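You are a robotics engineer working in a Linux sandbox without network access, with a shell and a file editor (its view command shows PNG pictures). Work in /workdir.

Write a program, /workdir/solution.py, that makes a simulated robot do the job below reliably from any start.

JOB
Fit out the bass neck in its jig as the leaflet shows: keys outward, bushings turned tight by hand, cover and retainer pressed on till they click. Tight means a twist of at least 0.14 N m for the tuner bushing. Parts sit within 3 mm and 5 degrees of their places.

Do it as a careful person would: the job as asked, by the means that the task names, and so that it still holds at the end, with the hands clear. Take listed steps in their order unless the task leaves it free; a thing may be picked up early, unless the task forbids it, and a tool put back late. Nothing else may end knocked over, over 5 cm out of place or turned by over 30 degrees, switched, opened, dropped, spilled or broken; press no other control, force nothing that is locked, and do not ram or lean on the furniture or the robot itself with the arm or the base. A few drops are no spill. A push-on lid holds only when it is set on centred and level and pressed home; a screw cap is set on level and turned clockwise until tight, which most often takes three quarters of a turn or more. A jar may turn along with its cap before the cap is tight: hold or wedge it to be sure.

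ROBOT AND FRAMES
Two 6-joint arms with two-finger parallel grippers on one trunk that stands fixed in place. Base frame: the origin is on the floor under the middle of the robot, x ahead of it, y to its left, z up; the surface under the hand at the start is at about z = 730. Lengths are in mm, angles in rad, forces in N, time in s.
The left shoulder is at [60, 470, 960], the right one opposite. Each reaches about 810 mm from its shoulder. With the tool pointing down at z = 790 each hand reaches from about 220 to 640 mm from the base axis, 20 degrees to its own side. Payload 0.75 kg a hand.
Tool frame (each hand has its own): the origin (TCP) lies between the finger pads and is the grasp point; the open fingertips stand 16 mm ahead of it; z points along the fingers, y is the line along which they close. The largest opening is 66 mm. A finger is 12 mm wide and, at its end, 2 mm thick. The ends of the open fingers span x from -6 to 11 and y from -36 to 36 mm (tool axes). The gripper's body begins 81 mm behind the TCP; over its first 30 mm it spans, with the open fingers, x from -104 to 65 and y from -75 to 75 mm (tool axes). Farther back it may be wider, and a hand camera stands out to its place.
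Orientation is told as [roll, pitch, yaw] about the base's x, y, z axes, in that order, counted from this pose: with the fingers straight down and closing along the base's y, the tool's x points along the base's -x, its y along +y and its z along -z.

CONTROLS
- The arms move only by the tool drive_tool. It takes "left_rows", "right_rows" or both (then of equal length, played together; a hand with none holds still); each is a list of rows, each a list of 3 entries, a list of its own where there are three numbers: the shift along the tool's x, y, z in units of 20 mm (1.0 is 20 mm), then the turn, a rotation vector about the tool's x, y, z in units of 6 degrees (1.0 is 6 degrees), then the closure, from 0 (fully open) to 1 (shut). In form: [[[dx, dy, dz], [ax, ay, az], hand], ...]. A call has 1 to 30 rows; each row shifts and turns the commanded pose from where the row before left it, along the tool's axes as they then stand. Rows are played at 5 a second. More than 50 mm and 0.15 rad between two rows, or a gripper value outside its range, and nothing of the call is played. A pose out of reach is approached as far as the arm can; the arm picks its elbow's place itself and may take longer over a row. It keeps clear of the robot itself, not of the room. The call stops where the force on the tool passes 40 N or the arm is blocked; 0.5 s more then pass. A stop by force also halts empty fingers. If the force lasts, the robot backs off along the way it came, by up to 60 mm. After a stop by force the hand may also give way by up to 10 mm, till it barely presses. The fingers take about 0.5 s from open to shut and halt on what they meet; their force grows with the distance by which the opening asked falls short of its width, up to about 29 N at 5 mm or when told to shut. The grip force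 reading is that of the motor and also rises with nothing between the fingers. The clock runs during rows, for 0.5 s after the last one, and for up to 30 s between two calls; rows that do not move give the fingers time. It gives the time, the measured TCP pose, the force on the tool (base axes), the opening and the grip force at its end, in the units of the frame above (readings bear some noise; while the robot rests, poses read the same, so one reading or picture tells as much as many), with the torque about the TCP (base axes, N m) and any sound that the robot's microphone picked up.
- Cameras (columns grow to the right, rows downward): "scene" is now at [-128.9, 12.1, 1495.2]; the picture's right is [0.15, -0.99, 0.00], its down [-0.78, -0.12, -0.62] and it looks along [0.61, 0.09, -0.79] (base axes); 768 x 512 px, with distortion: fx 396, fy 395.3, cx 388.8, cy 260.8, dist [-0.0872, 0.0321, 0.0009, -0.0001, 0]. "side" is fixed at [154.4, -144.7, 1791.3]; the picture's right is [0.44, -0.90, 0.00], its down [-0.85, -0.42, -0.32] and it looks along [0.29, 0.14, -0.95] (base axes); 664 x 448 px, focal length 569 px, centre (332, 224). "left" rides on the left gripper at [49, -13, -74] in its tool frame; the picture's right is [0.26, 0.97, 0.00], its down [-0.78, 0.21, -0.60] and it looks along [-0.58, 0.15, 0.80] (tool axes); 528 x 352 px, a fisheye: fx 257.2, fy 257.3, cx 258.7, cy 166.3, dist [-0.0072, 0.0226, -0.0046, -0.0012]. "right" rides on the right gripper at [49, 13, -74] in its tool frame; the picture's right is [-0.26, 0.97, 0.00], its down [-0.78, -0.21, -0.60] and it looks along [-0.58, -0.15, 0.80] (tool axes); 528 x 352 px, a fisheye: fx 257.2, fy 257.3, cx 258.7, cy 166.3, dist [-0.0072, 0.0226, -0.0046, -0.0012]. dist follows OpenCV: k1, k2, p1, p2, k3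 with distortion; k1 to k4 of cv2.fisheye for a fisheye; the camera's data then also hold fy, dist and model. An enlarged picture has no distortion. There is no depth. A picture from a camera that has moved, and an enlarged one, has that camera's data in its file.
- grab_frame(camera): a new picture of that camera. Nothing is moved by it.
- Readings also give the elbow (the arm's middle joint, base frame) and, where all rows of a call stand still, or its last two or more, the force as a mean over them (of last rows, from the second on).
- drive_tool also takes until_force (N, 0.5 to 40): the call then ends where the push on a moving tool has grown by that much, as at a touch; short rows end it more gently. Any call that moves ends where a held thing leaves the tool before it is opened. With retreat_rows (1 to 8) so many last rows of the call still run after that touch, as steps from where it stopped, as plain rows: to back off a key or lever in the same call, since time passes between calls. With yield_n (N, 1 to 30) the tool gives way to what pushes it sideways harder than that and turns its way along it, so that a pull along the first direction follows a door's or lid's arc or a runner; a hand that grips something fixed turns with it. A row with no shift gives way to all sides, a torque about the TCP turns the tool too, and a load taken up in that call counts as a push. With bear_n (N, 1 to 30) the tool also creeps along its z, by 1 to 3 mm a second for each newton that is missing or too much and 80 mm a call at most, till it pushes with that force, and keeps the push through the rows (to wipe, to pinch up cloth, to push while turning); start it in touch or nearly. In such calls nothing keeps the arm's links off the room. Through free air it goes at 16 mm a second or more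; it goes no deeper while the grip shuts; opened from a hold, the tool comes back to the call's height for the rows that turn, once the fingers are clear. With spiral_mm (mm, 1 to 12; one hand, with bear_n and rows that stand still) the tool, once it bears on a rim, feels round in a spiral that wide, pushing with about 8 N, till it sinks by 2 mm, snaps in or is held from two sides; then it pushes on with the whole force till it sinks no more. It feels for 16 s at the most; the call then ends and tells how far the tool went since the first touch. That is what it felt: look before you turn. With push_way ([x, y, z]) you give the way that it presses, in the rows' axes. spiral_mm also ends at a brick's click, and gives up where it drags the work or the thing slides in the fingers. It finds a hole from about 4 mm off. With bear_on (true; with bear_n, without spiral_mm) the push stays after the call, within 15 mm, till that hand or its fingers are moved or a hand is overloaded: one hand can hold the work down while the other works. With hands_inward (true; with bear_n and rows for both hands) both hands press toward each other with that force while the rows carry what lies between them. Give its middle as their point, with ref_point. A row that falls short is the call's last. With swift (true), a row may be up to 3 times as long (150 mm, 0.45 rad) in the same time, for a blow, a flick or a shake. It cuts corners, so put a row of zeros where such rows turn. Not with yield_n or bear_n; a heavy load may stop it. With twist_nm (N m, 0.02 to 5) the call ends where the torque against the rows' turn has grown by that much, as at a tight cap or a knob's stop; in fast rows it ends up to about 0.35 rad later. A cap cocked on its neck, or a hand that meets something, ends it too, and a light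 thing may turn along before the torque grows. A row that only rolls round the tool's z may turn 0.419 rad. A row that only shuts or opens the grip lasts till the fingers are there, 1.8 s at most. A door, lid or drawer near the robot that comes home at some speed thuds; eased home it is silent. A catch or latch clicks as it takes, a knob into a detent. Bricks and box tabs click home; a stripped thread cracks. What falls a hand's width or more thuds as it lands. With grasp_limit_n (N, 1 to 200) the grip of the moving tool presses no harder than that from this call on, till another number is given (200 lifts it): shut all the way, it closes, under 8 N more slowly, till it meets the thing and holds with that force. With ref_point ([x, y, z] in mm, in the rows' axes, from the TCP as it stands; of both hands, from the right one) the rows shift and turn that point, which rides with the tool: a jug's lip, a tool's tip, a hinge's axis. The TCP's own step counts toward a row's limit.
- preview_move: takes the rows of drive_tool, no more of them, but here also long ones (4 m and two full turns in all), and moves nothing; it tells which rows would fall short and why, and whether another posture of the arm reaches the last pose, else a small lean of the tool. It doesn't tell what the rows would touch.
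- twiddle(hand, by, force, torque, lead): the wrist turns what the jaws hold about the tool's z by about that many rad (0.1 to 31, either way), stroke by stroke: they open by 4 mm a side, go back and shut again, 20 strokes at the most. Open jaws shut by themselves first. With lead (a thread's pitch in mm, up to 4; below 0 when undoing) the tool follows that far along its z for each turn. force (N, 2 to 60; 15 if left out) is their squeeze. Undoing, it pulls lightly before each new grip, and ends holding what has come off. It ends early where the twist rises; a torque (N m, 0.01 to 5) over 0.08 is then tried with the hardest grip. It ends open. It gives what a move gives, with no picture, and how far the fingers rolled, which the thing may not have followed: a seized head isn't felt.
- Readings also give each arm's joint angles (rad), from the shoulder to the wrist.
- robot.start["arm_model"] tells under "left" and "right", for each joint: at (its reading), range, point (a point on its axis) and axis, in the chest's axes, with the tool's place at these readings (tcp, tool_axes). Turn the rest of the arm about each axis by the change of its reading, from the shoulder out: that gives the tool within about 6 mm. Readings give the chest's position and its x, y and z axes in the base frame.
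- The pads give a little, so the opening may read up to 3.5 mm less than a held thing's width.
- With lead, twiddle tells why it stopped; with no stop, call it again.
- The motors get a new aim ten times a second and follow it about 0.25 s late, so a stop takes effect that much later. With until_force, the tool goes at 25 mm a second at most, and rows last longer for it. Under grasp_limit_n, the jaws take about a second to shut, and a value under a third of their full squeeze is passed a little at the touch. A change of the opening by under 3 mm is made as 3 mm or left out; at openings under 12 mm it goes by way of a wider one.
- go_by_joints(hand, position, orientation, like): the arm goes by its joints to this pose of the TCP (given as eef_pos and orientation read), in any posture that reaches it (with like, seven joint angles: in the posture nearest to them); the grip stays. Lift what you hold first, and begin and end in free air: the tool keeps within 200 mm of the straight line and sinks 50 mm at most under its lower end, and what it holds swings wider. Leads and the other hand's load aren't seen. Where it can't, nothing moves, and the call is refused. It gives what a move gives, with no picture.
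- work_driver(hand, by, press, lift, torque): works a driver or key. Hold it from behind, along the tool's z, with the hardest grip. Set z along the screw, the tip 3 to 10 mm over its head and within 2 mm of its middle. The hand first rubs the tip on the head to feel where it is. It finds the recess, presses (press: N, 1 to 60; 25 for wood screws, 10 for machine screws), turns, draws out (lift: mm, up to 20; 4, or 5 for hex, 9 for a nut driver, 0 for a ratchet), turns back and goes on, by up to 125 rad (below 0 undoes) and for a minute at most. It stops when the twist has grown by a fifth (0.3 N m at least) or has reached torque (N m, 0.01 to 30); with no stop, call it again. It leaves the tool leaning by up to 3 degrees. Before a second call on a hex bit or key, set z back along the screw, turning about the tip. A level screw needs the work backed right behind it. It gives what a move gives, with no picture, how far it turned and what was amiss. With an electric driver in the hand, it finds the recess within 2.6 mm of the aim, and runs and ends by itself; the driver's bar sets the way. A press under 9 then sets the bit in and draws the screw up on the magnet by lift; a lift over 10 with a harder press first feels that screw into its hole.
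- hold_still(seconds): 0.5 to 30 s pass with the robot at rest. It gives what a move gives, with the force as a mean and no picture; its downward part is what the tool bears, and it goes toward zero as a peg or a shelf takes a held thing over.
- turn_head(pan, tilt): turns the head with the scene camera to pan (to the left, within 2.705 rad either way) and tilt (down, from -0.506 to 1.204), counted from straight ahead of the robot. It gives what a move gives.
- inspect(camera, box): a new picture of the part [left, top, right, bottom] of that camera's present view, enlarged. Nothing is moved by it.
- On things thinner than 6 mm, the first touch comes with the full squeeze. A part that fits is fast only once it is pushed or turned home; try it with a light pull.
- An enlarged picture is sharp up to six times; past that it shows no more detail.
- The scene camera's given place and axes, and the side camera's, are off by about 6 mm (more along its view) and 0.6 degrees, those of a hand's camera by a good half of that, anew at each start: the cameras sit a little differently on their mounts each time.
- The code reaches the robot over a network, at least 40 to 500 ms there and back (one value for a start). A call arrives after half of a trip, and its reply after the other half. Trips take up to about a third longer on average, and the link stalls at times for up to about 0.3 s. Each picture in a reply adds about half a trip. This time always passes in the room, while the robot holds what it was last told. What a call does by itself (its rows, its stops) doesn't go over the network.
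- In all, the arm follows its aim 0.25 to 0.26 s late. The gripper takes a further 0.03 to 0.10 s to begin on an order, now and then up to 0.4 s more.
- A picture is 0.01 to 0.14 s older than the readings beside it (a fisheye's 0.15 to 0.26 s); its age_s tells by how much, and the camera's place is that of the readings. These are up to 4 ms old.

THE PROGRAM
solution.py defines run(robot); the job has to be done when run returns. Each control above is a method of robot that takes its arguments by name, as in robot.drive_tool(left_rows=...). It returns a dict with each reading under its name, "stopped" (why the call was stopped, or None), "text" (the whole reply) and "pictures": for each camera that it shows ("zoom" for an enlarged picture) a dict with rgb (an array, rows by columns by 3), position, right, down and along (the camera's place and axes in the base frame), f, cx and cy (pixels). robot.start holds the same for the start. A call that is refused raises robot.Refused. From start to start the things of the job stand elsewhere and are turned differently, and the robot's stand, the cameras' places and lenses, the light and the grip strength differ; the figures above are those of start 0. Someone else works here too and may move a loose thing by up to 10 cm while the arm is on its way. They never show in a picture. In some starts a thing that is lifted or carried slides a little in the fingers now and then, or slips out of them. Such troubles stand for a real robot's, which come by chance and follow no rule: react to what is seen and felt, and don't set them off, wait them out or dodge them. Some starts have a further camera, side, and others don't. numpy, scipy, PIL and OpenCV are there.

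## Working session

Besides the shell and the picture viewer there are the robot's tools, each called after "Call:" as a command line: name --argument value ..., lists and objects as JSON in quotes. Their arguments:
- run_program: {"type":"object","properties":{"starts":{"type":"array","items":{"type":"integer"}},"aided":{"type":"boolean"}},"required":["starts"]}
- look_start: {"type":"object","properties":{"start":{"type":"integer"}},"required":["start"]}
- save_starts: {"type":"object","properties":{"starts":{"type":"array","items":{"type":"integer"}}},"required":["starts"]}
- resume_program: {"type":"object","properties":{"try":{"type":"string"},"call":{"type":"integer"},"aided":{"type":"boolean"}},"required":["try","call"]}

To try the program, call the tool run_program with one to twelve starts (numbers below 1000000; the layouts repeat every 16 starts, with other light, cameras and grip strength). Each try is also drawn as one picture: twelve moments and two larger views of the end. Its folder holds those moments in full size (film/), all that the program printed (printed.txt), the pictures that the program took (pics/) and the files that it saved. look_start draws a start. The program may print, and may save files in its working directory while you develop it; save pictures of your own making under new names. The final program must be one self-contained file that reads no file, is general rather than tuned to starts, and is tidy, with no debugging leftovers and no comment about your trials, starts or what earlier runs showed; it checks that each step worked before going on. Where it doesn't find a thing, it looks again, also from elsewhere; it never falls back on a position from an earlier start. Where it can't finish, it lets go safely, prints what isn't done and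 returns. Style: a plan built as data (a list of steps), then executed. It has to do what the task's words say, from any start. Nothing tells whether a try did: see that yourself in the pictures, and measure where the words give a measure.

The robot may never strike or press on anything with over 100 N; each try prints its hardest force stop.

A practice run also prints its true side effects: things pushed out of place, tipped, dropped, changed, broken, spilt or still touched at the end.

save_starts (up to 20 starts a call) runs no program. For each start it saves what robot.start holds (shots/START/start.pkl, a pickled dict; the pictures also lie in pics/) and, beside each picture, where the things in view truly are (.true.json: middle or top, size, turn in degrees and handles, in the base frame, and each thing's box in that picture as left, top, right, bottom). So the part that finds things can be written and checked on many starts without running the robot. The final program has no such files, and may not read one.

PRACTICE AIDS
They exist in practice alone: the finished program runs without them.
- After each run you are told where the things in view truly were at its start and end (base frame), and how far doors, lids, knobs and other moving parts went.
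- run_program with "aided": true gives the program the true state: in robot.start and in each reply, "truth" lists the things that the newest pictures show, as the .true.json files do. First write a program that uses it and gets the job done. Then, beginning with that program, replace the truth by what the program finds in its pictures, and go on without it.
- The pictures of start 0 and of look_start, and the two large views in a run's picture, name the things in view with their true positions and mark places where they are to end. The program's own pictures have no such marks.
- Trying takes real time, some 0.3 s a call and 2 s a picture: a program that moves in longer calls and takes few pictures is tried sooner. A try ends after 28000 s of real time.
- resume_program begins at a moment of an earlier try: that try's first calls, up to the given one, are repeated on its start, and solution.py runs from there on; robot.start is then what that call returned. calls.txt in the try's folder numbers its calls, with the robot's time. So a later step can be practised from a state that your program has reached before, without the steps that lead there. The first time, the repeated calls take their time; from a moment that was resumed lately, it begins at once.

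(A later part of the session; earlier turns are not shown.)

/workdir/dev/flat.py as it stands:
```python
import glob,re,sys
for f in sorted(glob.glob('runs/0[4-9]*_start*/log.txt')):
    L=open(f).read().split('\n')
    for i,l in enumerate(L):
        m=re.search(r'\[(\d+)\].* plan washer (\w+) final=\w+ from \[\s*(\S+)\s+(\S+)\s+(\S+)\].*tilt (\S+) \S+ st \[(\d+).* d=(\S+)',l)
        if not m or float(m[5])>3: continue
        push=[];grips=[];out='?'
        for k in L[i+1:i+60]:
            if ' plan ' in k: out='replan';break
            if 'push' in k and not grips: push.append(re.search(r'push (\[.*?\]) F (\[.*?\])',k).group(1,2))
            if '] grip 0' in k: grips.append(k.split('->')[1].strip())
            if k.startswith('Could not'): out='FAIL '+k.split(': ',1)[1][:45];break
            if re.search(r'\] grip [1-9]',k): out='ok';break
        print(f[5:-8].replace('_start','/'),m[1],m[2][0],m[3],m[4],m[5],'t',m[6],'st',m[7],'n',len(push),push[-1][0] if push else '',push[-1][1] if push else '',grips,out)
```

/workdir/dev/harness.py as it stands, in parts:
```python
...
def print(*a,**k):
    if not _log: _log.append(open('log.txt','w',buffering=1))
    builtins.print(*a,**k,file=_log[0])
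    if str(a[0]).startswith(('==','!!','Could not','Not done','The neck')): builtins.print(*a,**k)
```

```bash
cd /workdir; sed -i "s/k.split(': ',1)\[1\]/k.split(': ',1)[-1]/" dev/flat.py; python3 dev/flat.py | tail -n +36
```

```text
054/12 102 r 70. -64. 0. t -31 st 541 n 8 [-0.88 -1.22  3.48] [-7.28 -7.35 12.76] [] FAIL Could not the fingers do not get round the wa
054/12 128 r 70. -63. -0. t -32 st 562 n 8 [ 0.37 -1.21  3.25] [-9.42 -9.57  8.41] [] FAIL Could not the fingers do not get round the wa
055/320 229 r -1. -101. 0. t 20 st 499 n 1 [-0.36 -0.98  1.38] [-2.8 -4.6  6.6] ['20.1 5.4', '0.0 20.2'] FAIL the washer is not in the fingers as it should
055/320 280 r 2. -97. 1. t 21 st 503 n 1 [ 1.14 -1.43  1.3 ] [-1.1 -2.8  4.9] ['20.7 7.4', '20.4 24.3'] ok
055/324 207 r 74. -23. 0. t 40 st 574 n 1 [ 0.13 -0.86  1.72] [0.8 3.2 8.3] ['14.1 3.6'] FAIL the fingers did not close on the washer.
055/324 222 r 76. -18. 0. t -40 st 576 n 4 [ 0.79 -1.27  3.19] [-3.35 -5.07 10.2 ] ['0.0 11.9'] FAIL the fingers did not close on the washer.
055/324 246 r 76. -12. 0. t 45 st 573 n 1 [-0.87 -0.91  1.38] [ 0.  -2.2  7.8] ['22.4 3.4', '18.6 9.6'] FAIL stopped in row 3 (right hand): the held thing
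055/331 187 l 88. -34. 0. t 31 st 444 n 1 [-0.2   0.54  1.99] [-1.8  1.4  6.9] ['33.6 5.0', '22.2 7.6', '20.1 31.4'] ok
055/334 192 l 87. -79. 1. t 32 st 441 n 1 [-1.43  1.27  2.13] [-2.1  2.2  2. ] ['19.2 4.5'] FAIL stopped in row 4 (left hand): the held thing 
055/334 205 l 89. -80. 1. t -32 st 461 n 2 [-0.64  0.2   2.19] [-0.69  0.16  7.09] ['20.8 1.1'] FAIL stopped in row 3 (left hand): the held thing 
056/400 430 r 1. -102. 0. t 20 st 499 n 1 [0.38 0.49 1.59] [3.2 2.1 0.9] ['20.6 8.0', '19.9 31.1'] ok
056/400 471 r 1. -60. 0. t 20 st 533 n 1 [-0.66 -1.4   1.17] [-4.  -7.2  6.6] ['20.6 6.7', '20.3 30.8'] ok
056/400 514 r 0. -61. 0. t -25 st 514 n 1 [-0.22 -0.81  1.77] [-2.4 -3.2  2. ] ['21.0 6.0', '20.3 31.9'] FAIL stopped in row 29 (right hand): the held thin
056/400 591 r -0. -61. 0. t 30 st 510 n 1 [-0.25  0.59  2.33] [-1.6 -2.2  2. ] ['20.6 6.8', '19.9 31.3'] ok
056/401 589 r 29. -318. 1. t -2 st 308 n 1 [-0.34 -0.22 -0.06] [ 0.8  1.3 -1. ] ['21.1 7.0'] FAIL stopped in row 4 (right hand): the held thing
056/401 602 r 30. -319. 1. t -8 st 315 n 1 [0.37 0.35 0.91] [-1.2 -0.7 -1.3] ['0.0 11.6'] FAIL the fingers did not close on the washer.
056/401 613 r 30. -319. 1. t -4 st 302 n 1 [-1.61 -0.71  0.26] [-4.2 -1.9  8.9] ['30.0 3.7', '15.2 5.0'] FAIL the fingers did not close on the washer.
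056/403 446 r -0. -141. 0. t 10 st 495 n 2 [-1.14 -2.56  2.5 ] [-4.1 -9.   5.9] ['21.0 5.6', '20.4 27.5'] ok
056/404 453 r 2. -60. 0. t 25 st 548 n 1 [-0.75 -0.49  1.1 ] [-1.6 -4.1  7.4] ['20.8 6.2', '20.1 25.3'] ok
056/404 497 r 0. -62. 0. t -30 st 532 n 1 [-0.27 -0.93  2.01] [-1.8 -1.9  9.6] ['20.8 7.0', '20.1 25.1'] ok
056/404 543 r 1. -61. 0. t -30 st 534 n 1 [-1.16 -1.31  2.23] [-5.7 -4.9  5.9] ['20.8 7.5', '20.5 25.7'] ok
056/404 589 r 1. -62. 0. t 35 st 543 n 1 [-1.46 -0.24  0.79] [-2.8 -5.   6.8] ['21.1 3.5', '20.1 24.4'] ok
056/406 393 r 1. -140. 0. t 15 st 502 n 3 [-1.33 -3.19  2.18] [-4.5 -7.6  2.2] ['21.4 6.7', '20.7 30.3'] ok
056/406 442 r 0. -100. 0. t 20 st 518 n 1 [-1.03 -0.9   1.36] [-3.8 -7.4  9.1] ['20.7 7.5', '20.2 30.6'] ok
056/406 484 r 0. -101. 0. t 20 st 538 n 1 [-0.79 -0.94  1.67] [-2.9 -4.9  7.7] ['20.9 5.5', '20.2 31.6'] ok
056/407 934 r 51. -398. -0. t 14 st 354 n 2 [-3.45 -1.8   1.35] [-11.3  -4.   13.8] ['8.0 4.0'] FAIL the fingers did not close on the washer.
056/408 381 r 1. -182. 0. t 20 st 492 n 3 [-2.32 -3.06  2.02] [ -6.  -11.3  13.4] ['21.0 6.4', '20.4 21.8'] ok
056/413 372 r 1. -140. 0. t 15 st 504 n 3 [-3.41 -3.68  1.59] [-4.8 -5.2 13.2] ['20.9 7.8'] FAIL stopped in row 4 (right hand): the held thing
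056/413 398 r 3. -141. 0. t 11 st 525 n 1 [ 0.23 -1.54  1.72] [-2.1 -4.4  5.8] ['29.2 2.3', '9.9 0.6'] FAIL the fingers did not close on the washer.
056/413 410 r 4. -144. 0. t 11 st 526 n 1 [ 1.04 -1.45  1.22] [-1.7 -4.8 10.1] ['20.9 6.3'] FAIL stopped in row 4 (right hand): the held thing
056/413 424 r 1. -142. 0. t -16 st 498 n 1 [ 0.17 -1.52  1.4 ] [-1.9 -4.3  4.7] ['20.7 7.5'] FAIL stopped in row 4 (right hand): the held thing
056/414 457 r 2. -181. 0. t 20 st 493 n 1 [-0.84 -0.25  1.55] [-1.9 -2.2 11.6] ['20.9 6.8', '20.3 26.3'] ok
```

```bash
cd /workdir; dev/lf 056_start415 775 802 220; echo; dev/lf 056_start403 835 903 220; echo; dev/lf 056_start409 857 924 220
```

```text
[775] look r kit:0.73/437 neck:0.78/1176 nut:0.80/635 d[-1.46 -0.14 1.18 | 0.7 -1.9 0.1]
#### step 19 press the cover on call 775 t 1878.2
[779] examine cover [-52. -501. -12.] -> 'cover',([-51.1,-498.5,-6.9]),([-0.34,-0.2 ,0.92]),-150)] ['cover:0.62/367'] calls 4
[779] t=1890.6 plan cover right final=True from [-51. -499. -7.] to [145. -162. 36.] tilt -19 -35 st [298,567] w=30.8 d=2.7 poor=False
Could not press the cover on: right hand out of reach,approached as far as the arm can.
!! at call 782
[783] grip 12 -> 12.0 0.2
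#### step 19 press the cover on call 784 t 1908.2
[784] t=1908.2 plan cover right final=True from [-51. -499. -7.] to [145. -162. 36.] tilt -19 -35 st [298,567] w=30.8 d=2.7 poor=False
Could not press the cover on: right hand out of reach,approached as far as the arm can.
!! at call 788
[789] grip 12 -> 12.0 0.0
#### step 19 press the cover on call 790 t 1915.9
[790] t=1915.9 plan cover right final=True from [-51. -499. -7.] to [145. -162. 36.] tilt -19 -35 st [297,566] w=30.8 d=2.7 poor=False
Could not press the cover on: right hand out of reach,approached as far as the arm can.
!! at call 794
[795] grip 12 -> 12.0 0.1
#### step 19 press the cover on call 796 t 1923.7
[796] t=1923.7 plan cover right final=True from [-51. -499. -7.] to [145. -162. 36.] tilt -19 -35 st [297,565] w=30.8 d=2.7 poor=False
Could not press the cover on: right hand out of reach,approached as far as the arm can.
!! at call 800
[801] grip 12 -> 12.0 0.1
!! gave up at step 19 call 802
== done 16:637 17:749 18:775 t 1936.1

[835] look r kit:0.81/193 neck:0.89/640 nut:0.78/745 d[0.06 0.50 0.78 | 2.0 0.4 0.3]
#### step 19 press the cover on call 835 t 2197.9
[839] examine cover [-44. -471. -0.] -> 'cover',([-43.9,-469.4,15.9]),([0.02,0. ,-1.]),19)] ['cover:0.59/354'] calls 4
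plan: none
Could not press the cover on: no way is seen to carry the cover.
!! at call 839
[840] grip 66 -> 65.9 0.0
[845] examine cover [-44. -469. 0.] -> 'cover',([-44. ,-469.3,15.8]),([0.01,0. ,-1.]),39)] ['cover:0.57/355'] calls 4
#### step 19 press the cover on call 845 t 2228.6
plan: none
Could not press the cover on: no way is seen to carry the cover.
!! at call 845
[846] grip 66 -> 65.9 0.0
[851] examine cover [-44. -469. 0.] -> 'cover',([-43.6,-469.9,0.3]),([0.03,-0.01,1.]),43)] ['cover:0.60/348'] calls 4
#### step 19 press the cover on call 851 t 2248.6
[851] t=2248.6 plan cover right final=False from [-44. -470. 0.] to [0. -260. 0.] tilt -8 -10 st [269,444] w=30.8 d=2.7 poor=False
[853] look r kit:0.97/278 cover:0.74/521
[855] look r kit:0.97/200 cover:0.71/588
[856] push [-0.18 -0.74 0.19] F [-0.5 -0.5 -1.2] w 51.0 Mz 0.00
[857] grip 0 -> 30.2 8.6
[859] look r kit:0.97/206 cover:0.73/534 d[0.85 0.29 0.38 | 2.2 -2.8 0.2]
[860] grip 0 -> 29.7 27.0
[862] look r cover:0.90/498 d[-1.03 0.45 1.72 | 0.5 9.3 0.1]
[864] grip 39 -> 38.6 0.1
[866] look r cover:0.74/521 d[1.17 0.10 0.00 | 0.0 0.0 0.5]
[866] t=2283.1 plan cover right final=True from [3. -260. 1.] to [145. -162. 36.] tilt 20 20 st [390,548] w=30.8 d=2.7 poor=False
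[868] look r kit:0.67/477 neck:0.98/200 cover:0.66/588
[871] look r kit:0.68/408 cover:0.67/617
[872] push [0.16 1.67 -0.04] F [-0.3 1.2 -0.6] w 50.7 Mz 0.04
[873] grip 0 -> 30.2 8.8
[875] look r kit:0.62/346 cover:0.84/524 d[1.36 0.26 0.34 | 1.1 -1.5 -2.0]
[876] grip 0 -> 29.7 27.8
[878] look r neck:0.77/855 cover:0.84/520
[882] look r neck:0.74/834 cover:0.74/518
[884] push [0.64 -0.53 -0.04] F [-0.3 0. 4.1] w 29.7 Mz -0.02
[885] push [0.66 -0.53 0.18] F [3.9 6.2 5.] w 29.7 Mz -0.01
[886] grip 39 -> 37.9 0.2
[888] look r neck:0.72/831 cover:0.66/516 d[1.92 -1.45 4.17 | -8.0 -26.3 -1.7]
Could not press the cover on: the cover is not in its hole.
!! at call 888
[889] grip 40 -> 38.6 0.0
#### step 19 press the cover on call 890 t 2331.8
[890] t=2331.8 plan cover left final=False from [147. -164. 40.] to [-0. -180. 0.] tilt -10 20 st [574,490] w=30.8 d=1.4 poor=False
[895] look l kit:0.89/361 neck:0.73/765 cover:0.62/553 d[-0.35 0.69 -0.48 | 4.6 6.4 2.5]
[899] look l kit:0.88/253 neck:0.76/690 cover:0.62/595 d[-0.22 0.10 -0.13 | 0.6 4.9 -0.5]
Could not press the cover on: a place is out of reach.
!! at call 899
[900] grip 40 -> 40.5 0.0
!! gave up at step 19 call 901
== done 16:732 17:807 18:835 t 2370.3

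[857] look r kit:0.78/437 neck:0.77/1135 nut:0.81/731 d[-0.07 -0.11 0.80 | -2.9 -0.4 -0.0]
#### step 19 press the cover on call 857 t 2156.1
[861] examine cover [-9. -482. 1.] -> 'cover',([-7.8,-482.6,0.7]),([-0.03,0.01,1.]),-174)] ['cover:0.71/353'] calls 4
[861] t=2166.5 plan cover right final=True from [-8. -483. 1.] to [145. -162. 36.] tilt -8 -10 st [301,490] w=30.8 d=1.4 poor=False
[863] look r kit:0.94/242 cover:0.78/503 d[-0.39 -0.08 0.07 | -0.3 2.3 0.2]
[867] look r kit:0.96/255 cover:0.81/582
[868] push [-0.55 0.69 2.16] F [-6.5 -0.2 8.8] w 37.8 Mz 0.11
[869] grip 0 -> 30.2 9.2
[871] look r kit:0.95/185 cover:0.91/498 d[0.30 0.17 0.75 | -0.5 3.7 -0.1]
[872] grip 0 -> 29.6 32.4
Could not press the cover on: stopped in row 26 (right hand): the held thing left the tool; the commanded pose is now the measured one.
!! at call 873
[874] grip 12 -> 12.0 0.0
[880] examine cover [143. -180. 42.] -> [] ['neck:0.80/1364'] calls 5
#### step 19 press the cover on call 880 t 2214.3
[886] examine cover [150. -233. 42.] -> 'cover',([150.3,-233. ,52.6]),([0.04,0. ,-1.]),-146)] ['cover:0.66/271'] calls 4
plan: none
Could not press the cover on: no way is seen to carry the cover.
!! at call 886
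[887] grip 66 -> 65.9 0.0
[892] examine cover [150. -233. 42.] -> 'cover',([150.2,-233. ,52.6]),([0.04,0.01,-1.]),-166)] ['cover:0.59/234'] calls 4
#### step 19 press the cover on call 892 t 2252.0
plan: none
Could not press the cover on: no way is seen to carry the cover.
!! at call 892
[893] grip 66 -> 65.9 0.1
[898] examine cover [150. -233. 42.] -> 'cover',([150.7,-237. ,39.3]),([0.04,0.01,1.]),-133)] ['cover:0.63/244 d[2.39 -2.80 -0.02 | 0.0 -0.2 0.1]'] calls 4
#### step 19 press the cover on call 898 t 2272.6
[898] t=2272.6 plan cover right final=False from [151. -237. 39.] to [0. -100. 0.] tilt 11 10 st [486,433] w=18.3 d=4.5 poor=True
[900] look r neck:0.95/714 cover:0.66/611 d[-1.42 4.47 -0.05 | -0.2 0.2 1.3]
[902] look r neck:0.86/590 cover:0.62/606
[903] push [-0.96 -0.33 2.11] F [-5.9 -2.5 9.] w 27.4 Mz 0.02
[904] push [-0.88 -0.3 1.98] F [1.34 1.68 10.91] w 27.6 Mz 0.02
[905] grip 0 -> 18.2 8.9
[907] look r neck:0.92/709 cover:0.70/480 d[0.75 -0.41 -0.47 | 1.8 1.3 -2.7]
[909] look r cover:0.81/480
[911] grip 27 -> 27.2 0.0
[913] look r cover:0.76/540 d[-0.35 -1.22 -0.04 | -0.0 -0.0 0.0]
[913] t=2312.9 plan cover right final=True from [-0. -102. 0.] to [145. -162. 36.] tilt 10 10 st [438,496] w=30.8 d=2.7 poor=False
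[915] look r cover:0.65/571 d[-3.02 2.34 -0.01 | 0.0 0.1 0.3]
[917] look r cover:0.64/592
[918] push [0.23 -0.21 -0.1] F [1. 1.7 -0.9] w 51.1 Mz -0.01
Could not press the cover on: stopped in row 4 (right hand): the held thing left the tool; the commanded pose is now the measured one.
!! at call 919
[920] grip 33 -> 32.7 0.1
!! gave up at step 19 call 921
== done 16:779 17:829 18:857 t 2337.0
```

```bash
cd /workdir; dev/lf 056_start408 835 1020 200 | grep -v "push" | head -120; echo; dev/lg 056_start406 880 900 | cut -c1-200; cat src/d_kin.py
```

```text
[864] t=2136.1 survey
tuner
washer
bushing 50*@(4,-255,0) 50@(109,79,0)
nut 103*@(11,-500,-12)t13
cover 107*@(-30,-466,-0) 16@(-21,-445,-0)
retainer 53*@(64,-451,0)
[868] examine bushing [4. -255. 0.] -> 'bushing',([7.1,-251.9,10.]),([0.01,1. ,0.01]),-74)] ['bushing:0.51/318 d[-0.35 0.08 -0.04 | -0.0 0.0 1.4]'] calls 4
[868] t=2170.9 plan bushing left final=True from [7. -252. 10.] to [169. -200. 34.] tilt -41 60 st [496,513] w=18.9 d=2.0 poor=False
[872] look l bushing:0.52/327
Could not turn bushing 5 tight: left hand out of reach,approached as far as the arm can.
!! at call 873
[874] grip 38 -> 37.6 0.0
#### step 17 turn bushing 5 tight call 875 t 2206.7
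[875] t=2206.7 plan bushing right final=False from [7. -252. 10.] to [8. -302. 11.] tilt -30 0 st [434,459] w=18.9 d=2.0 poor=False
[880] look r bushing:0.48/517
[884] look r bushing:0.55/594
[887] look r bushing:0.50/572
[892] look r bushing:0.51/563
[895] grip 0 -> 18.3 23.0
[897] look r bushing:0.61/516 d[0.50 -0.20 -0.52 | -0.3 1.2 -0.4]
[899] look r bushing:0.62/529 d[0.42 0.43 -0.62 | 0.2 0.8 0.8]
[901] grip 27 -> 27.3 0.0
[906] examine bushing [1. -301. 0.] -> 'bushing',([8.6,-308. ,9.9]),([0.,1.,-0.]),-104)] ['bushing:0.67/254'] calls 4
[906] t=2271.2 plan bushing left final=False from [9. -308. 10.] to [9. -100. 11.] tilt 32 10 st [541,447] w=18.9 d=2.0 poor=False
[910] look l kit:0.98/304 bushing:0.55/633
[914] look l kit:0.98/224 bushing:0.55/679
[916] grip 0 -> 18.3 23.1
[918] look l kit:0.98/527 bushing:0.58/597
[920] look l bushing:0.59/596
[922] grip 27 -> 27.3 0.1
[927] examine bushing [1. -100. 0.] -> 'bushing',([9.3,-94. ,10.1]),([-0. ,1. ,0.01]),-88)] ['bushing:0.54/362'] calls 4
[927] t=2326.1 plan bushing left final=True from [9. -94. 10.] to [169. -200. 34.] tilt -41 60 st [496,512] w=18.9 d=2.0 poor=False
Could not turn bushing 5 tight: left hand out of reach,approached as far as the arm can.
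!! at call 928
[929] grip 38 -> 38.0 0.0
#### step 17 turn bushing 5 tight call 930 t 2343.3
[930] t=2343.3 plan bushing left final=False from [9. -94. 10.] to [6. 106. 11.] tilt -30 -5 st [403,342] w=18.9 d=2.0 poor=False
[933] look l bushing:0.50/528
[935] look l bushing:0.55/581
[937] grip 0 -> 18.3 22.9
[939] look l bushing:0.61/603
[941] look l bushing:0.46/600
[943] grip 27 -> 27.3 0.1
[948] examine bushing [0. 98. 0.] -> [] ['neck:0.75/222'] calls 4
[978] t=2407.0 survey
tuner
washer
bushing 50*@(1,105,0) 50@(109,79,0)
nut 99*@(11,-500,-12)t14
cover 98*@(-30,-466,-0) 16@(-21,-445,-0)
retainer 51*@(64,-451,0)
[982] examine bushing [109. 79. 0.] -> [] ['neck:0.80/836'] calls 4
[986] examine bushing [1. 105. 0.] -> [] ['neck:0.76/227'] calls 4
[992] examine cover [-21. -445. -0.] -> 'cover',([-30.4,-464.5,1.2]),([0.07,-0.06,1.]),91)] ['cover:0.68/397'] calls 6
[996] examine nut [11. -500. -12.] -> 'nut',([9.5,-498.5,-9.8]),([-0. ,-0.03,1.]),-179)] ['nut:0.61/466 d[0.05 -0.33 -0.10 | -2.0 -0.5 -0.7]'] calls 4
[998] examine retainer [64. -451. 0.] -> 'retainer',([64.6,-450.3,-0.3]),([-0.,-0.,1.]),-1)] ['retainer:0.63/239'] calls 2
[1008] examine bushing [144. -114. 54.] -> [] ['neck:0.78/957'] calls 4
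[1014] examine bushing [90. -299. -0.] -> [] ['neck:0.81/438'] calls 6
Could not turn bushing 5 tight: no bushing is found.
!! at call 1014
[1015] grip 66 -> 65.9 0.0
#### step 17 turn bushing 5 tight call 1016 t 2563.0

[880] move [-0.43 0.02 -1.72] F [0.6 0.4 -1.4]
[881] look r neck:0.91/685 tuner:0.71/433 bushing:0.69/571 d[0.13 -0.21 -5.07 | 0.1 0.1 27.3]
#### step 18 set the nut in its slot call 881 t 2205.9
[881] t=2205.9 plan nut right final=False from [100. -366. 3.] to [-1. -140. 1.] tilt 42 -35 st [395, 470] w=45.3 d=0 poor=False cpu 2.6
[884] look r kit:0.63/867 neck:0.52/1134! nut:0.68/826
[886] settle 2x [-0.3 -0.09 0.16]
[887] look r kit:0.60/881 neck:0.72/394 nut:0.69/860
[888] push [-0.89 -0.84 1.7] F [-6. -6. 11.1] w 65.6 Mz -0.13
[889] grip 0 -> 44.4 9.5
[890] move [0.43 0.44 0.38] F [1.8 0.5 -1.2]
[891] look r kit:0.49/819! neck:0.48/1068! nut:0.74/820 d[0.23 0.44 0.21 | -4.3 0.4 -0.8]
[892] grip 0 -> 43.9 32.1
Could not set the nut in its slot: right hand out of reach, approached as far as the arm can.
!! at call 893
[896] move [-1.39 0.39 -0.38] F [-1.3 0. -0.9]
[897] grip 44 -> 44.7 2.9
[900] look r kit:0.90/782 neck:0.67/233
[900] examine nut [100. -369. 0.] -> [('nut', ([101.4, -365. , 2.7]), 'up', ([0.01, 1. , -0.05]), 0)] ['nut:0.70/225'] calls 2 cpu 0.6
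#### step 18 set the nut in its slot call 900 t 2256.1
[900] t=2256.1 plan nut right final=False from [101. -365. 3.] to [-1. -140. 1.] tilt -33 45 st [401, 459] w=45.3 d=0 poor=False cpu 2.4
# ---------------------------------------------------------------- kinematics

SIDE = {"left": -1, "right": 1}
DOWN = np.diag([-1.0, 1.0, -1.0])
UPPER_ARM, FOREARM, HAND = np.array([59.55, 0, 300.0]), 300.0, 199.7
JOINT_LOW = np.array([-2.9, -1.65, 0.2, -2.9, 0.25, -2.85])
JOINT_HIGH = np.array([2.9, 1.208, 2.95, 2.9, 2.05, 2.85])
HAND_POINTS = np.array([[0, 0, -HAND], [-34, 48, -75], [-34, -48, -75], [25, 0, -70], [0, 0, 0]])
COLUMN_RADII, STAND_FRONT, STAND_TOP = np.array([92.0, 115, 115, 133, 90]), 206.0, 858.0


def shoulder(hand):
    return np.array([60.0, -470.0 * SIDE[hand], 960.0])


def chain(hand, q):
    """The tool's pose at these joint angles, with each joint's axis and a point on it."""
    s, base = SIDE[hand], shoulder(hand)
    R0 = rz(s * q[0])
    R1 = R0 @ ry(q[1])
    R2 = R1 @ ry(q[2])
    R3 = R2 @ rz(s * q[3])
    R5 = R3 @ ry(q[4]) @ rz(s * q[5])
    elbow = base + R1 @ UPPER_ARM
    wrist = elbow + R2[:, 2] * FOREARM
    axes = np.array([s * Z, R0[:, 1], R0[:, 1], s * R2[:, 2], R3[:, 1], s * R5[:, 2]])
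    return pose(R5, wrist + R5[:, 2] * HAND), axes, np.array([base, base, elbow, wrist, wrist, wrist])


def joints_for(hand, T):
    """The joint angles for tool poses, elbow up, and how far each wrist is from the shoulder."""
    s, R = SIDE[hand], T[..., :3, :3]
    w = T[..., :3, 3] - R[..., 2] * HAND - shoulder(hand)
    turn, out = np.arctan2(w[..., 1], w[..., 0]), np.hypot(w[..., 0], w[..., 1])
    stretch, upper, crook = np.hypot(out, w[..., 2]), length(UPPER_ARM), np.arctan2(UPPER_ARM[0], UPPER_ARM[2])
    bend = np.arccos(np.clip((stretch ** 2 - upper ** 2 - FOREARM ** 2) / (2 * upper * FOREARM), -1, 1))
    slope = np.arctan2(out, w[..., 2]) + np.arctan2(upper * np.sin(bend), FOREARM + upper * np.cos(bend))
    c, d, e, f = (v[..., None] for v in (np.cos(turn), np.sin(turn), np.cos(slope), np.sin(slope)))
    radial, second = c * R[..., 0, :] + d * R[..., 1, :], c * R[..., 1, :] - d * R[..., 0, :]
    first, third = e * radial - f * R[..., 2, :], f * radial + e * R[..., 2, :]
    return np.stack([s * turn, slope - bend - crook, bend + crook, s * np.arctan2(second[..., 2], first[..., 2]),
                     np.arccos(np.clip(third[..., 2], -1, 1)), s * np.arctan2(third[..., 1], -third[..., 0])], -1), stretch


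def elbow_room(hand, T):
    """How far a hand at these poses keeps from its shoulder's column and from the robot's stand."""
    points = np.swapaxes(T[..., :3, :3] @ HAND_POINTS.T, -1, -2) + T[..., None, :3, 3]
    column = np.linalg.norm((points - shoulder(hand))[..., :2], axis=-1) - COLUMN_RADII
    return np.minimum(column, np.maximum(points[..., 0] - STAND_FRONT, points[..., 2] - STAND_TOP)).min(-1)


def jacobian(hand, q, point):
    _, axes, origins = chain(hand, q)
    return np.vstack([np.cross(axes, point - origins).T, axes.T])


def mount(hand):
    """The hand camera's nominal pose in the tool frame."""
    s = SIDE[hand]
    along = unit(np.array([-0.5767, -0.154 * s, 0.8023]))
    right = unit(np.cross(Z, along) * -1)
    return pose(np.c_[right, np.cross(along, right), along], (49, 13 * s, -74))


def tool_reading(reply, hand):
    roll, pitch, yaw = reply[hand + "_orientation"]
    return pose(rz(yaw) @ ry(pitch) @ rx(roll) @ DOWN, reply[hand + "_eef_pos"])


def tool_at(point, yaw=0.0, tilt=0.0):
    """The fingers point down, tipped by tilt toward the heading yaw."""
    return pose(rz(yaw) @ ry(-tilt) @ DOWN, point)
```

```bash
cd /workdir; cat /tmp/j1.py | head -20; for r in 415:782 408:873 408:928 406:893; do s=${r%:*}; c=${r#*:}; echo == $r; grep -E "^ *($((c-2))|$((c-1))|$c)[ .:]" runs/056_start$s/calls.txt | cut -c1-260; done; cat > /tmp/q1.py <<'EOF'
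import pickle,numpy as np,sys
np.set_printoptions(precision=2,suppress=True,linewidth=200)
def joints(run):
    f=open(f'/workdir/runs/{run}/joints.pkl','rb');o=[]
    while True:
        try:o.append(pickle.load(f))
        except EOFError:return o
for s,c in ((415,782),(408,873),(408,928),(406,893)):
    J=joints(f'056_start{s}')
    for j in J:
        if c-3<=j['call']<=c+3: print(s,j['call'],j['hand'],j['by'],'q0',j['q0'],'end',j['path'][-1],'q',j['q'],len(j['path']))
EOF
python3 /tmp/q1.py; python3 - <<'EOF'
import pickle,glob
d=pickle.load(open(sorted(glob.glob('/workdir/shots/*/start.pkl'))[0],'rb'))
for j in d['arm_model']['right']['joints'] if 'joints' in d['arm_model']['right'] else d['arm_model']['right']: print(j)
EOF
```

```text
exec(open('/workdir/dev/lib.py').read())
def joints(run):
    J=[]; f=open(f'/workdir/runs/{run}/joints.pkl','rb')
    try:
        while True: J.append(pickle.load(f))
    except EOFError: return J
== 415:782
780 1903.2 s drive_tool
781 1903.3 s inspect
782 1904.4 s drive_tool
== 408:873
871 2199.7 s drive_tool
872 2200.0 s inspect
873 2202.8 s drive_tool
== 408:928
926 2326.1 s drive_tool
927 2326.4 s inspect
928 2339.5 s drive_tool
== 406:893
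891 2229.4 s inspect
892 2232.9 s drive_tool
893 2238.3 s drive_tool
415 780 right cross q0 [ 0.31  0.19  2.4   0.31  0.71 -2.32] end [ 0.85  0.25  2.4  -0.06  0.5  -0.01] q [ 0.85  0.24  2.4  -0.06  0.51 -0.01] 15
415 784 right let_go q0 [ 0.84  0.27  2.43 -0.06  0.46 -0.02] end [ 0.84  0.12  2.41 -0.06  0.62 -0.02] q [ 0.83  0.12  2.41 -0.06  0.61 -0.03] 7
415 785 right cross q0 [ 0.83  0.12  2.41 -0.06  0.61 -0.03] end [ 0.85  0.25  2.4  -0.06  0.5  -0.01] q [ 0.84  0.25  2.4  -0.06  0.5  -0.01] 3
408 871 left cross q0 [-0.51 -0.21  2.17  0.07  1.2  -0.17] end [ 1.24  0.79  1.5  -1.    0.6  -0.58] q [ 1.21  0.78  1.5  -1.    0.61 -0.57] 25
408 875 left let_go q0 [ 1.21  0.78  1.5  -0.99  0.61 -0.58] end [ 1.21  0.69  1.5  -0.89  0.65 -0.7 ] q [ 1.24  0.69  1.5  -0.88  0.64 -0.72] 6
408 876 left cross q0 [ 1.24  0.69  1.5  -0.88  0.64 -0.72] end [-0.51 -0.21  2.18  0.07  1.2  -0.17] q [-0.49 -0.19  2.16  0.09  1.21 -0.19] 25
408 926 left cross q0 [0.88 0.58 1.54 0.08 1.22 0.03] end [ 1.13  0.59  1.63 -0.25  0.97  1.77] q [ 1.13  0.57  1.63 -0.25  0.97  1.78] 13
408 930 left let_go q0 [ 1.18  0.8   1.4  -0.57  1.31 -1.31] end [ 1.18  0.73  1.39 -0.56  1.37 -1.36] q [ 1.19  0.73  1.38 -0.56  1.39 -1.39] 6
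408 931 left cross q0 [ 1.19  0.73  1.38 -0.56  1.39 -1.39] end [ 0.65  0.53  1.92  0.97  0.63 -0.03] q [0.66 0.53 1.89 0.93 0.66 0.01] 26
406 890 right move q0 [ 0.26  0.66  1.92  1.25  0.73 -2.3 ] end [ 0.26  0.6   1.93  1.2   0.75 -2.23] q [ 0.26  0.6   1.93  1.2   0.75 -2.23] 4
406 894 right cross q0 [ 1.2   0.7   1.54 -0.68  0.68 -1.69] end [ 0.26  0.6   1.93  1.21  0.75 -2.24] q [ 0.27  0.61  1.92  1.22  0.76 -2.25] 26
406 896 right move q0 [ 0.26  0.61  1.93  1.21  0.75 -2.25] end [ 0.26  0.66  1.92  1.25  0.73 -2.3 ] q [ 0.26  0.66  1.93  1.25  0.73 -2.3 ] 5
at
range
point
axis
slides
tcp
tool_axes
```

```bash
cd /workdir; python3 - <<'EOF'
import pickle,glob
d=pickle.load(open(sorted(glob.glob('/workdir/shots/*/start.pkl'))[0],'rb'))
print(d['arm_model']['right']['range'], d['arm_model']['right']['at'], d['right_joint angles'])
EOF
dev/ov 056_start415 779,781; ls dev; cat dev/e26.py 2>/dev/null | head -50
```

```text
[[-3.05433, 3.05433], [-1.81514, 1.22173], [0.0, 0.0], [0.03491, 3.10669], [-3.05433, 3.05433], [-1.8326, 2.19911], [-3.05433, 3.05433]] [0.90076, 0.27437, 0.0, 1.4022, 0.00175, 1.47882, 0.89867] [0.901, 0.274, 0.0, 1.401, 0.002, 1.478, 0.899]
[779, 781]
B0.pkl
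B1.pkl
B10.pkl
B11.pkl
B12.pkl
B13.pkl
B14.pkl
B15.pkl
B2.pkl
B3.pkl
B4.pkl
B5.pkl
B6.pkl
B7.pkl
B8.pkl
B9.pkl
D0.pkl
D1.pkl
D10.pkl
D11.pkl
D12.pkl
D13.pkl
D14.pkl
D15.pkl
D2.pkl
D3.pkl
D4.pkl
D5.pkl
D6.pkl
D7.pkl
D8.pkl
D9.pkl
K.pkl
P012.pkl
V012.pkl
b16.py
base0.py
c16
c16.py
common.py
drops.py
e1.py
e10.py
e11.py
e12.py
e13.py
e14.py
e15.py
e16.py
e17.py
e18.py
e19.py
e2.py
e20.py
e21.py
e22.py
e23.py
e24.py
e26.py
e27.py
e3.py
e4.py
e5.py
e6.py
e7.py
e8.py
e9.py
fake.py
flat.py
harness.py
idt.py
jl.py
k12.py
kf012.py
kin0.py
lf
lg
lib.py
m1.py
m2.py
m3.pkl
m3.py
m4.py
m5.py
m6.py
mk
mos.py
off.py
ortho.py
ov
p16.py
pl.py
plot.py
raw
s16.py
state_L0.pkl
state_L1.pkl
state_L10.pkl
state_L11.pkl
state_L12.pkl
state_L13.pkl
state_L14.pkl
state_L15.pkl
state_L2.pkl
state_L3.pkl
state_L4.pkl
state_L5.pkl
state_L6.pkl
state_L7.pkl
state_L8.pkl
state_L9.pkl
sub.py
sum16
tiles.py
turns.py
views012.py
def run(robot):
    import traceback
    rb=Proxy(robot); f=Fitter(rb); attempt(f,PLAN[0]); checkpoint(f,'0')
    arm=f.arms['right']; rng=np.random.default_rng(int(abs(arm.base[0,3])*1000)%100000); sh=apply(arm.base,shoulder('right'))
    spots=[(x,y,0) for x in (-8,66) for y in range(-300,-20,10)]
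    f.kit  # neck still lies at x=0, so use the strip between neck and jig
    spot=min([np.array((70.,y,0)) for y in range(-140,-39,5)],key=lambda p:abs(length((p-sh)[:2])-590))
    for k in range(3):
        try:
            a,part,goal=f.bring('washer',[at(*spot)]); f.set_down(a,goal); break
        except Trouble as e: print('Could not',e); f.recover(e.lost)
    log=open('trials.txt','w',buffering=1)
    for n in range(26):
        try:
            part=min(f.parts('washer'),key=lambda p:length(p.T[:3,3]-spot))
            if length(part.T[:3,3]-spot)>40 or not part.sure: 
                part=f.examine('washer',spot)
            tilt=rng.choice([10,22,35,35,-25,-35]); force=rng.choice([4,9,200]); push=rng.choice([4,11]); more=rng.choice([8,20]); off=rng.choice([-2,0,2]); c=part.T[:3,3]*(1,1,0)
            def tool_for(c,yaw): return tool_at(c+0.2*Z+off*np.sign(tilt)*rz(yaw)@X,yaw,tilt*DEG)@at(-TIP[0]-4.6*np.sign(tilt),0,-TIP[2])
            yaws=[y for y in arm.heading(c)+np.arange(0,360,10)*DEG if f.room(shifted(tool_for(c,y),4*Z),44,part,cap=3)>2]
            cost=arm.strain(np.array([tool_for(c,y) for y in yaws])); yaw=yaws[cost.argmin()]
            if cost.min()==np.inf: continue
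            pinch=KINDS['washer'].pinches[1]; opening=21.5+more; arm.closure=1-opening/OPENING
            f.travel(arm,shifted(tool_for(c,yaw),24*Z)); f.look(arm,c,part,ON_THE_FLAT); c=part.T[:3,3]*(1,1,0)
            arm.settle(shifted(tool_for(c,yaw),8*Z),1.0,3); f.look(arm,c,part,ON_THE_FLAT); c=part.T[:3,3]*(1,1,0); T=tool_for(c,yaw)
            arm.follow(arm.line(shifted(T,-Z),5),pushing(4))
            if push>4: arm.follow([arm.joints(shifted(T,-Z))]*2,pushing(push))
            miss=gap(T,arm.tool); F=arm.force[2]; way=rz(yaw)@X*np.sign(tilt)
            arm.grip(0,force); w=arm.width; miss2=gap(T,arm.tool)
            row=[tilt,force,push,more,off,miss[:3]@way,miss[:3]@T[:3,1],miss[2],miss[3:]@way/DEG,F,w,miss2[2],joints_for('right',inv(arm.base)@T)[1]]
            if w>17:
                inside=inv(arm.tool)@part.T; inside[1,3]-=apply(inside,pinch.point)[1]
                part.put(inside,about(apply(inside,pinch.point),inside,(1,.3,.7,.8,4,3)),arm); arm.held,arm.job,arm.taken_at=part,Carry(arm,inv(inside),pinch,None,False,False),arm.tool
                try:
                    arm.move(shifted(arm.tool,22*Z),6); f.check_hold(arm)
                    corner=apply(arm.tool,(TIP[0]+4.6*np.sign(tilt),0,TIP[2])); d=part.T[:3,3]-corner
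                    row+=[1,d@way,d[2],angle_between(part.T[:3,2],Z)/DEG,arm.width]
                    arm.move(f.holding_at(arm,at(*spot),2.5),8); f.release(arm,at(*spot),spread(2,.1,.2,3))
                except Trouble as e: row+=[-1,0,0,0,arm.width]; f.recover(part)
            else:
                row+=[0,0,0,0,0]; arm.grip(30); arm.move(shifted(arm.tool,25*Z),9); part.put(part.T,spread(4,.1,.2,3))
            log.write(' '.join('%.2f'%v for v in row)+'\n')
        except (Trouble,rb.Refused) as e: print('trouble',e); f.recover(None)
        except Exception: print('!! '+traceback.format_exc()[-500:]); break
    print('== done',rb.calls,rb.t)
```

View /tmp/a.png

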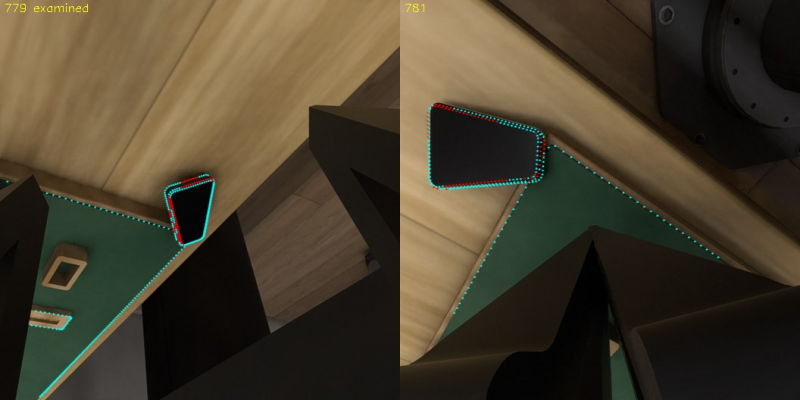

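```bash
cd /workdir; dev/lf 056_start407 378 400 200; dev/lf 056_start407 582 705 200 | head -50; cat dev/ov; ls runs/056_start408/ov_09[3-9]* runs/056_start407/ov_03[89]* runs/056_start403/ov_08[378]* runs/056_start409/ov_0[89][0-19]*; dev/ov 056_start407 385,389,390,391,395,396; cp /tmp/a.png /tmp/a1.png; dev/ov 056_start403 839,878,882,888,895,899; cp /tmp/a.png /tmp/a2.png;  dev/ov 056_start409 867,871,886,900,913,917; cp /tmp/a.png /tmp/a3.png
```

```text
[379] look r kit:0.85/307 neck:0.39/1005! washer:0.68/578
[380] push [0.68 -0.95 -1.83] F [2.2 3.1 -1.6] w 41.4 Mz -0.08
[382] look r kit:0.86/286 neck:0.37/986! washer:0.67/568
[385] push [0.31 -0.64 0.96] F [-4.8 -7.5 0.8] w 41.4 Mz 0.06
Could not put washer 2 on its post: stopped in row 5 (right hand): the held thing left the tool; the commanded pose is now the measured one.
!! at call 386
[387] grip 25 -> 25.5 0.0
#### step 9 put washer 2 on its post call 388 t 847.2
[388] t=847.2 plan washer right final=True from [72. 62. 8.] to [123. -290. 42.] tilt -40 -40 st [573,446] w=21.5 d=3.5 poor=False
[391] look r kit:0.26/385! washer:0.38/537!
Could not put washer 2 on its post: a washer is not where it was seen.
!! at call 391
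[392] grip 41 -> 41.4 0.0
[400] examine washer [72. 62. 8.] -> [] ['neck:0.85/706'] calls 7
#### step 9 put washer 2 on its post call 400 t 878.3
[582] look r neck:0.92/582 tuner:0.70/337 washer:0.68/526 d[0.77 0.91 0.44 | 0.0 -0.0 0.0]
#### step 12 put washer 5 on its post call 582 t 1218.7
[586] examine washer [185. -540. 0.] -> 'bushing',([179.2,-547. ,-3.9]),([-0. ,0.94,0.34]),134)] ['bushing:0.57/348'] calls 4
[614] t=1251.6 survey
tuner
washer 50*@(185,-540,0)
bushing 214*@(44,-399,-0) 191*@(158,-411,-0) 146*@(78,-499,-10) 68*@(240,-392,-0) 50*@(109,75,0) 28@(134,-160,0)
nut 129*@(200,-393,-0)
cover 50*@(16,-496,0)
retainer 80*@(43,-449,0)
[618] examine washer [185. -540. 0.] -> 'bushing',([179.2,-546.9,-4.1]),([0. ,0.94,0.35]),134)] ['bushing:0.55/351'] calls 4
[622] examine bushing [134. -160. 0.] -> [] ['neck:0.88/1330'] calls 4
[624] examine nut [200. -393. -0.] -> 'nut',([200.9,-393.2,0.1]),([0. ,-0.03,1.]),55)] ['nut:0.76/514'] calls 2
[626] examine bushing [158. -411. -0.] -> 'bushing',([157.5,-411.3,0.5]),([0.,-0.,1.]),16)] ['bushing:0.74/557'] calls 2
[628] examine bushing [44. -399. -0.] -> 'bushing',([43.4,-398.9,-0.]),([-0.01,0. ,1.]),-2)] ['bushing:0.80/551'] calls 2
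[632] examine retainer [43. -449. 0.] -> 'retainer',([42.1,-447.7,1.1]),([-0.01,0.01,1.]),-5)] ['retainer:0.69/217'] calls 4
[682] examine washer [74. 61. 8.] -> [] ['neck:0.84/787'] calls 4
[686] examine washer [72. 233. 8.] -> [] ['neck:0.81/941'] calls 4
[692] examine washer [42. -399. 0.] -> [] ['neck:0.89/164'] calls 6
[698] examine washer [72. 121. 8.] -> [] ['neck:0.83/804'] calls 6
[702] examine bushing [78. -499. -10.] -> 'bushing',([77.6,-498.1,-9.8]),([0.,0.,1.]),42)] ['bushing:0.75/551'] calls 4
Could not put washer 5 on its post: no washer is found.
!! at call 702
[703] grip 66 -> 65.7 0.0
#### step 12 put washer 5 on its post call 704 t 1526.6
#!/usr/bin/env python
# ov RUN [first last [cols [size]]] or ov RUN n1,n2,n3 : montage of overlays -> /tmp/a.png
import sys,glob,cv2,re
exec(open('/workdir/dev/plot.py').read())
d=sorted(glob.glob("/workdir/runs/"+sys.argv[1]+"*"))[0]; fs=sorted(glob.glob(d+'/ov_*.jpg')); num=lambda f:int(re.findall(r'ov_(\d+)',f)[0]); a=sys.argv[2:]
if a and ',' in a[0]: want=[int(x) for x in a[0].split(',') if x]; fs=[f for f in fs if num(f) in want]; a=[0,0]+a[1:]
elif a: fs=[f for f in fs if int(a[0])<=num(f)<=int(a[1])]
cols=int(a[2]) if len(a)>2 else 4; size=int(a[3]) if len(a)>3 else 400
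ims=[cv2.imread(f) for f in fs[:24]]; ims=[cv2.resize(i,None,fx=size/i.shape[1],fy=size/i.shape[1],interpolation=cv2.INTER_AREA) for i in ims]
grid(ims,min(cols,len(ims)),'/tmp/a.png'); print([num(f) for f in fs])
runs/056_start403/ov_0835.jpg
runs/056_start403/ov_0837.jpg
runs/056_start403/ov_0839.jpg
runs/056_start403/ov_0871.jpg
runs/056_start403/ov_0875.jpg
runs/056_start403/ov_0878.jpg
runs/056_start403/ov_0882.jpg
runs/056_start403/ov_0888.jpg
runs/056_start407/ov_0382.jpg
runs/056_start407/ov_0391.jpg
runs/056_start407/ov_0398.jpg
runs/056_start408/ov_0933.jpg
runs/056_start408/ov_0935.jpg
runs/056_start408/ov_0939.jpg
runs/056_start408/ov_0941.jpg
runs/056_start408/ov_0946.jpg
runs/056_start408/ov_0948.jpg
runs/056_start408/ov_0950.jpg
runs/056_start408/ov_0980.jpg
runs/056_start408/ov_0982.jpg
runs/056_start408/ov_0984.jpg
runs/056_start408/ov_0986.jpg
runs/056_start408/ov_0990.jpg
runs/056_start408/ov_0992.jpg
runs/056_start408/ov_0994.jpg
runs/056_start408/ov_0996.jpg
runs/056_start408/ov_0998.jpg
runs/056_start409/ov_0801.jpg
runs/056_start409/ov_0890.jpg
runs/056_start409/ov_0892.jpg
runs/056_start409/ov_0896.jpg
runs/056_start409/ov_0898.jpg
runs/056_start409/ov_0900.jpg
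runs/056_start409/ov_0902.jpg
runs/056_start409/ov_0907.jpg
runs/056_start409/ov_0909.jpg
runs/056_start409/ov_0913.jpg
runs/056_start409/ov_0915.jpg
runs/056_start409/ov_0917.jpg
[391]
[839, 878, 882, 888, 895, 899]
[867, 871, 886, 900, 913, 917]
```

```bash
cd /workdir; dev/ov 056_start407 379,382,391,398; cp /tmp/a.png /tmp/a1.png; dev/ov 056_start408 941,946,948,984; cp /tmp/a.png /tmp/a4.png; python3 -c "
import cv2,numpy as np
ims=[cv2.imread(f'/tmp/a{k}.png') for k in (1,4)]
cv2.imwrite('/tmp/a.png',np.vstack(ims))
ims=[cv2.imread(f'/tmp/a{k}.png') for k in (2,3)]
cv2.imwrite('/tmp/b.png',np.vstack(ims))"
```

```text
[379, 382, 391, 398]
[941, 946, 948, 984]
```

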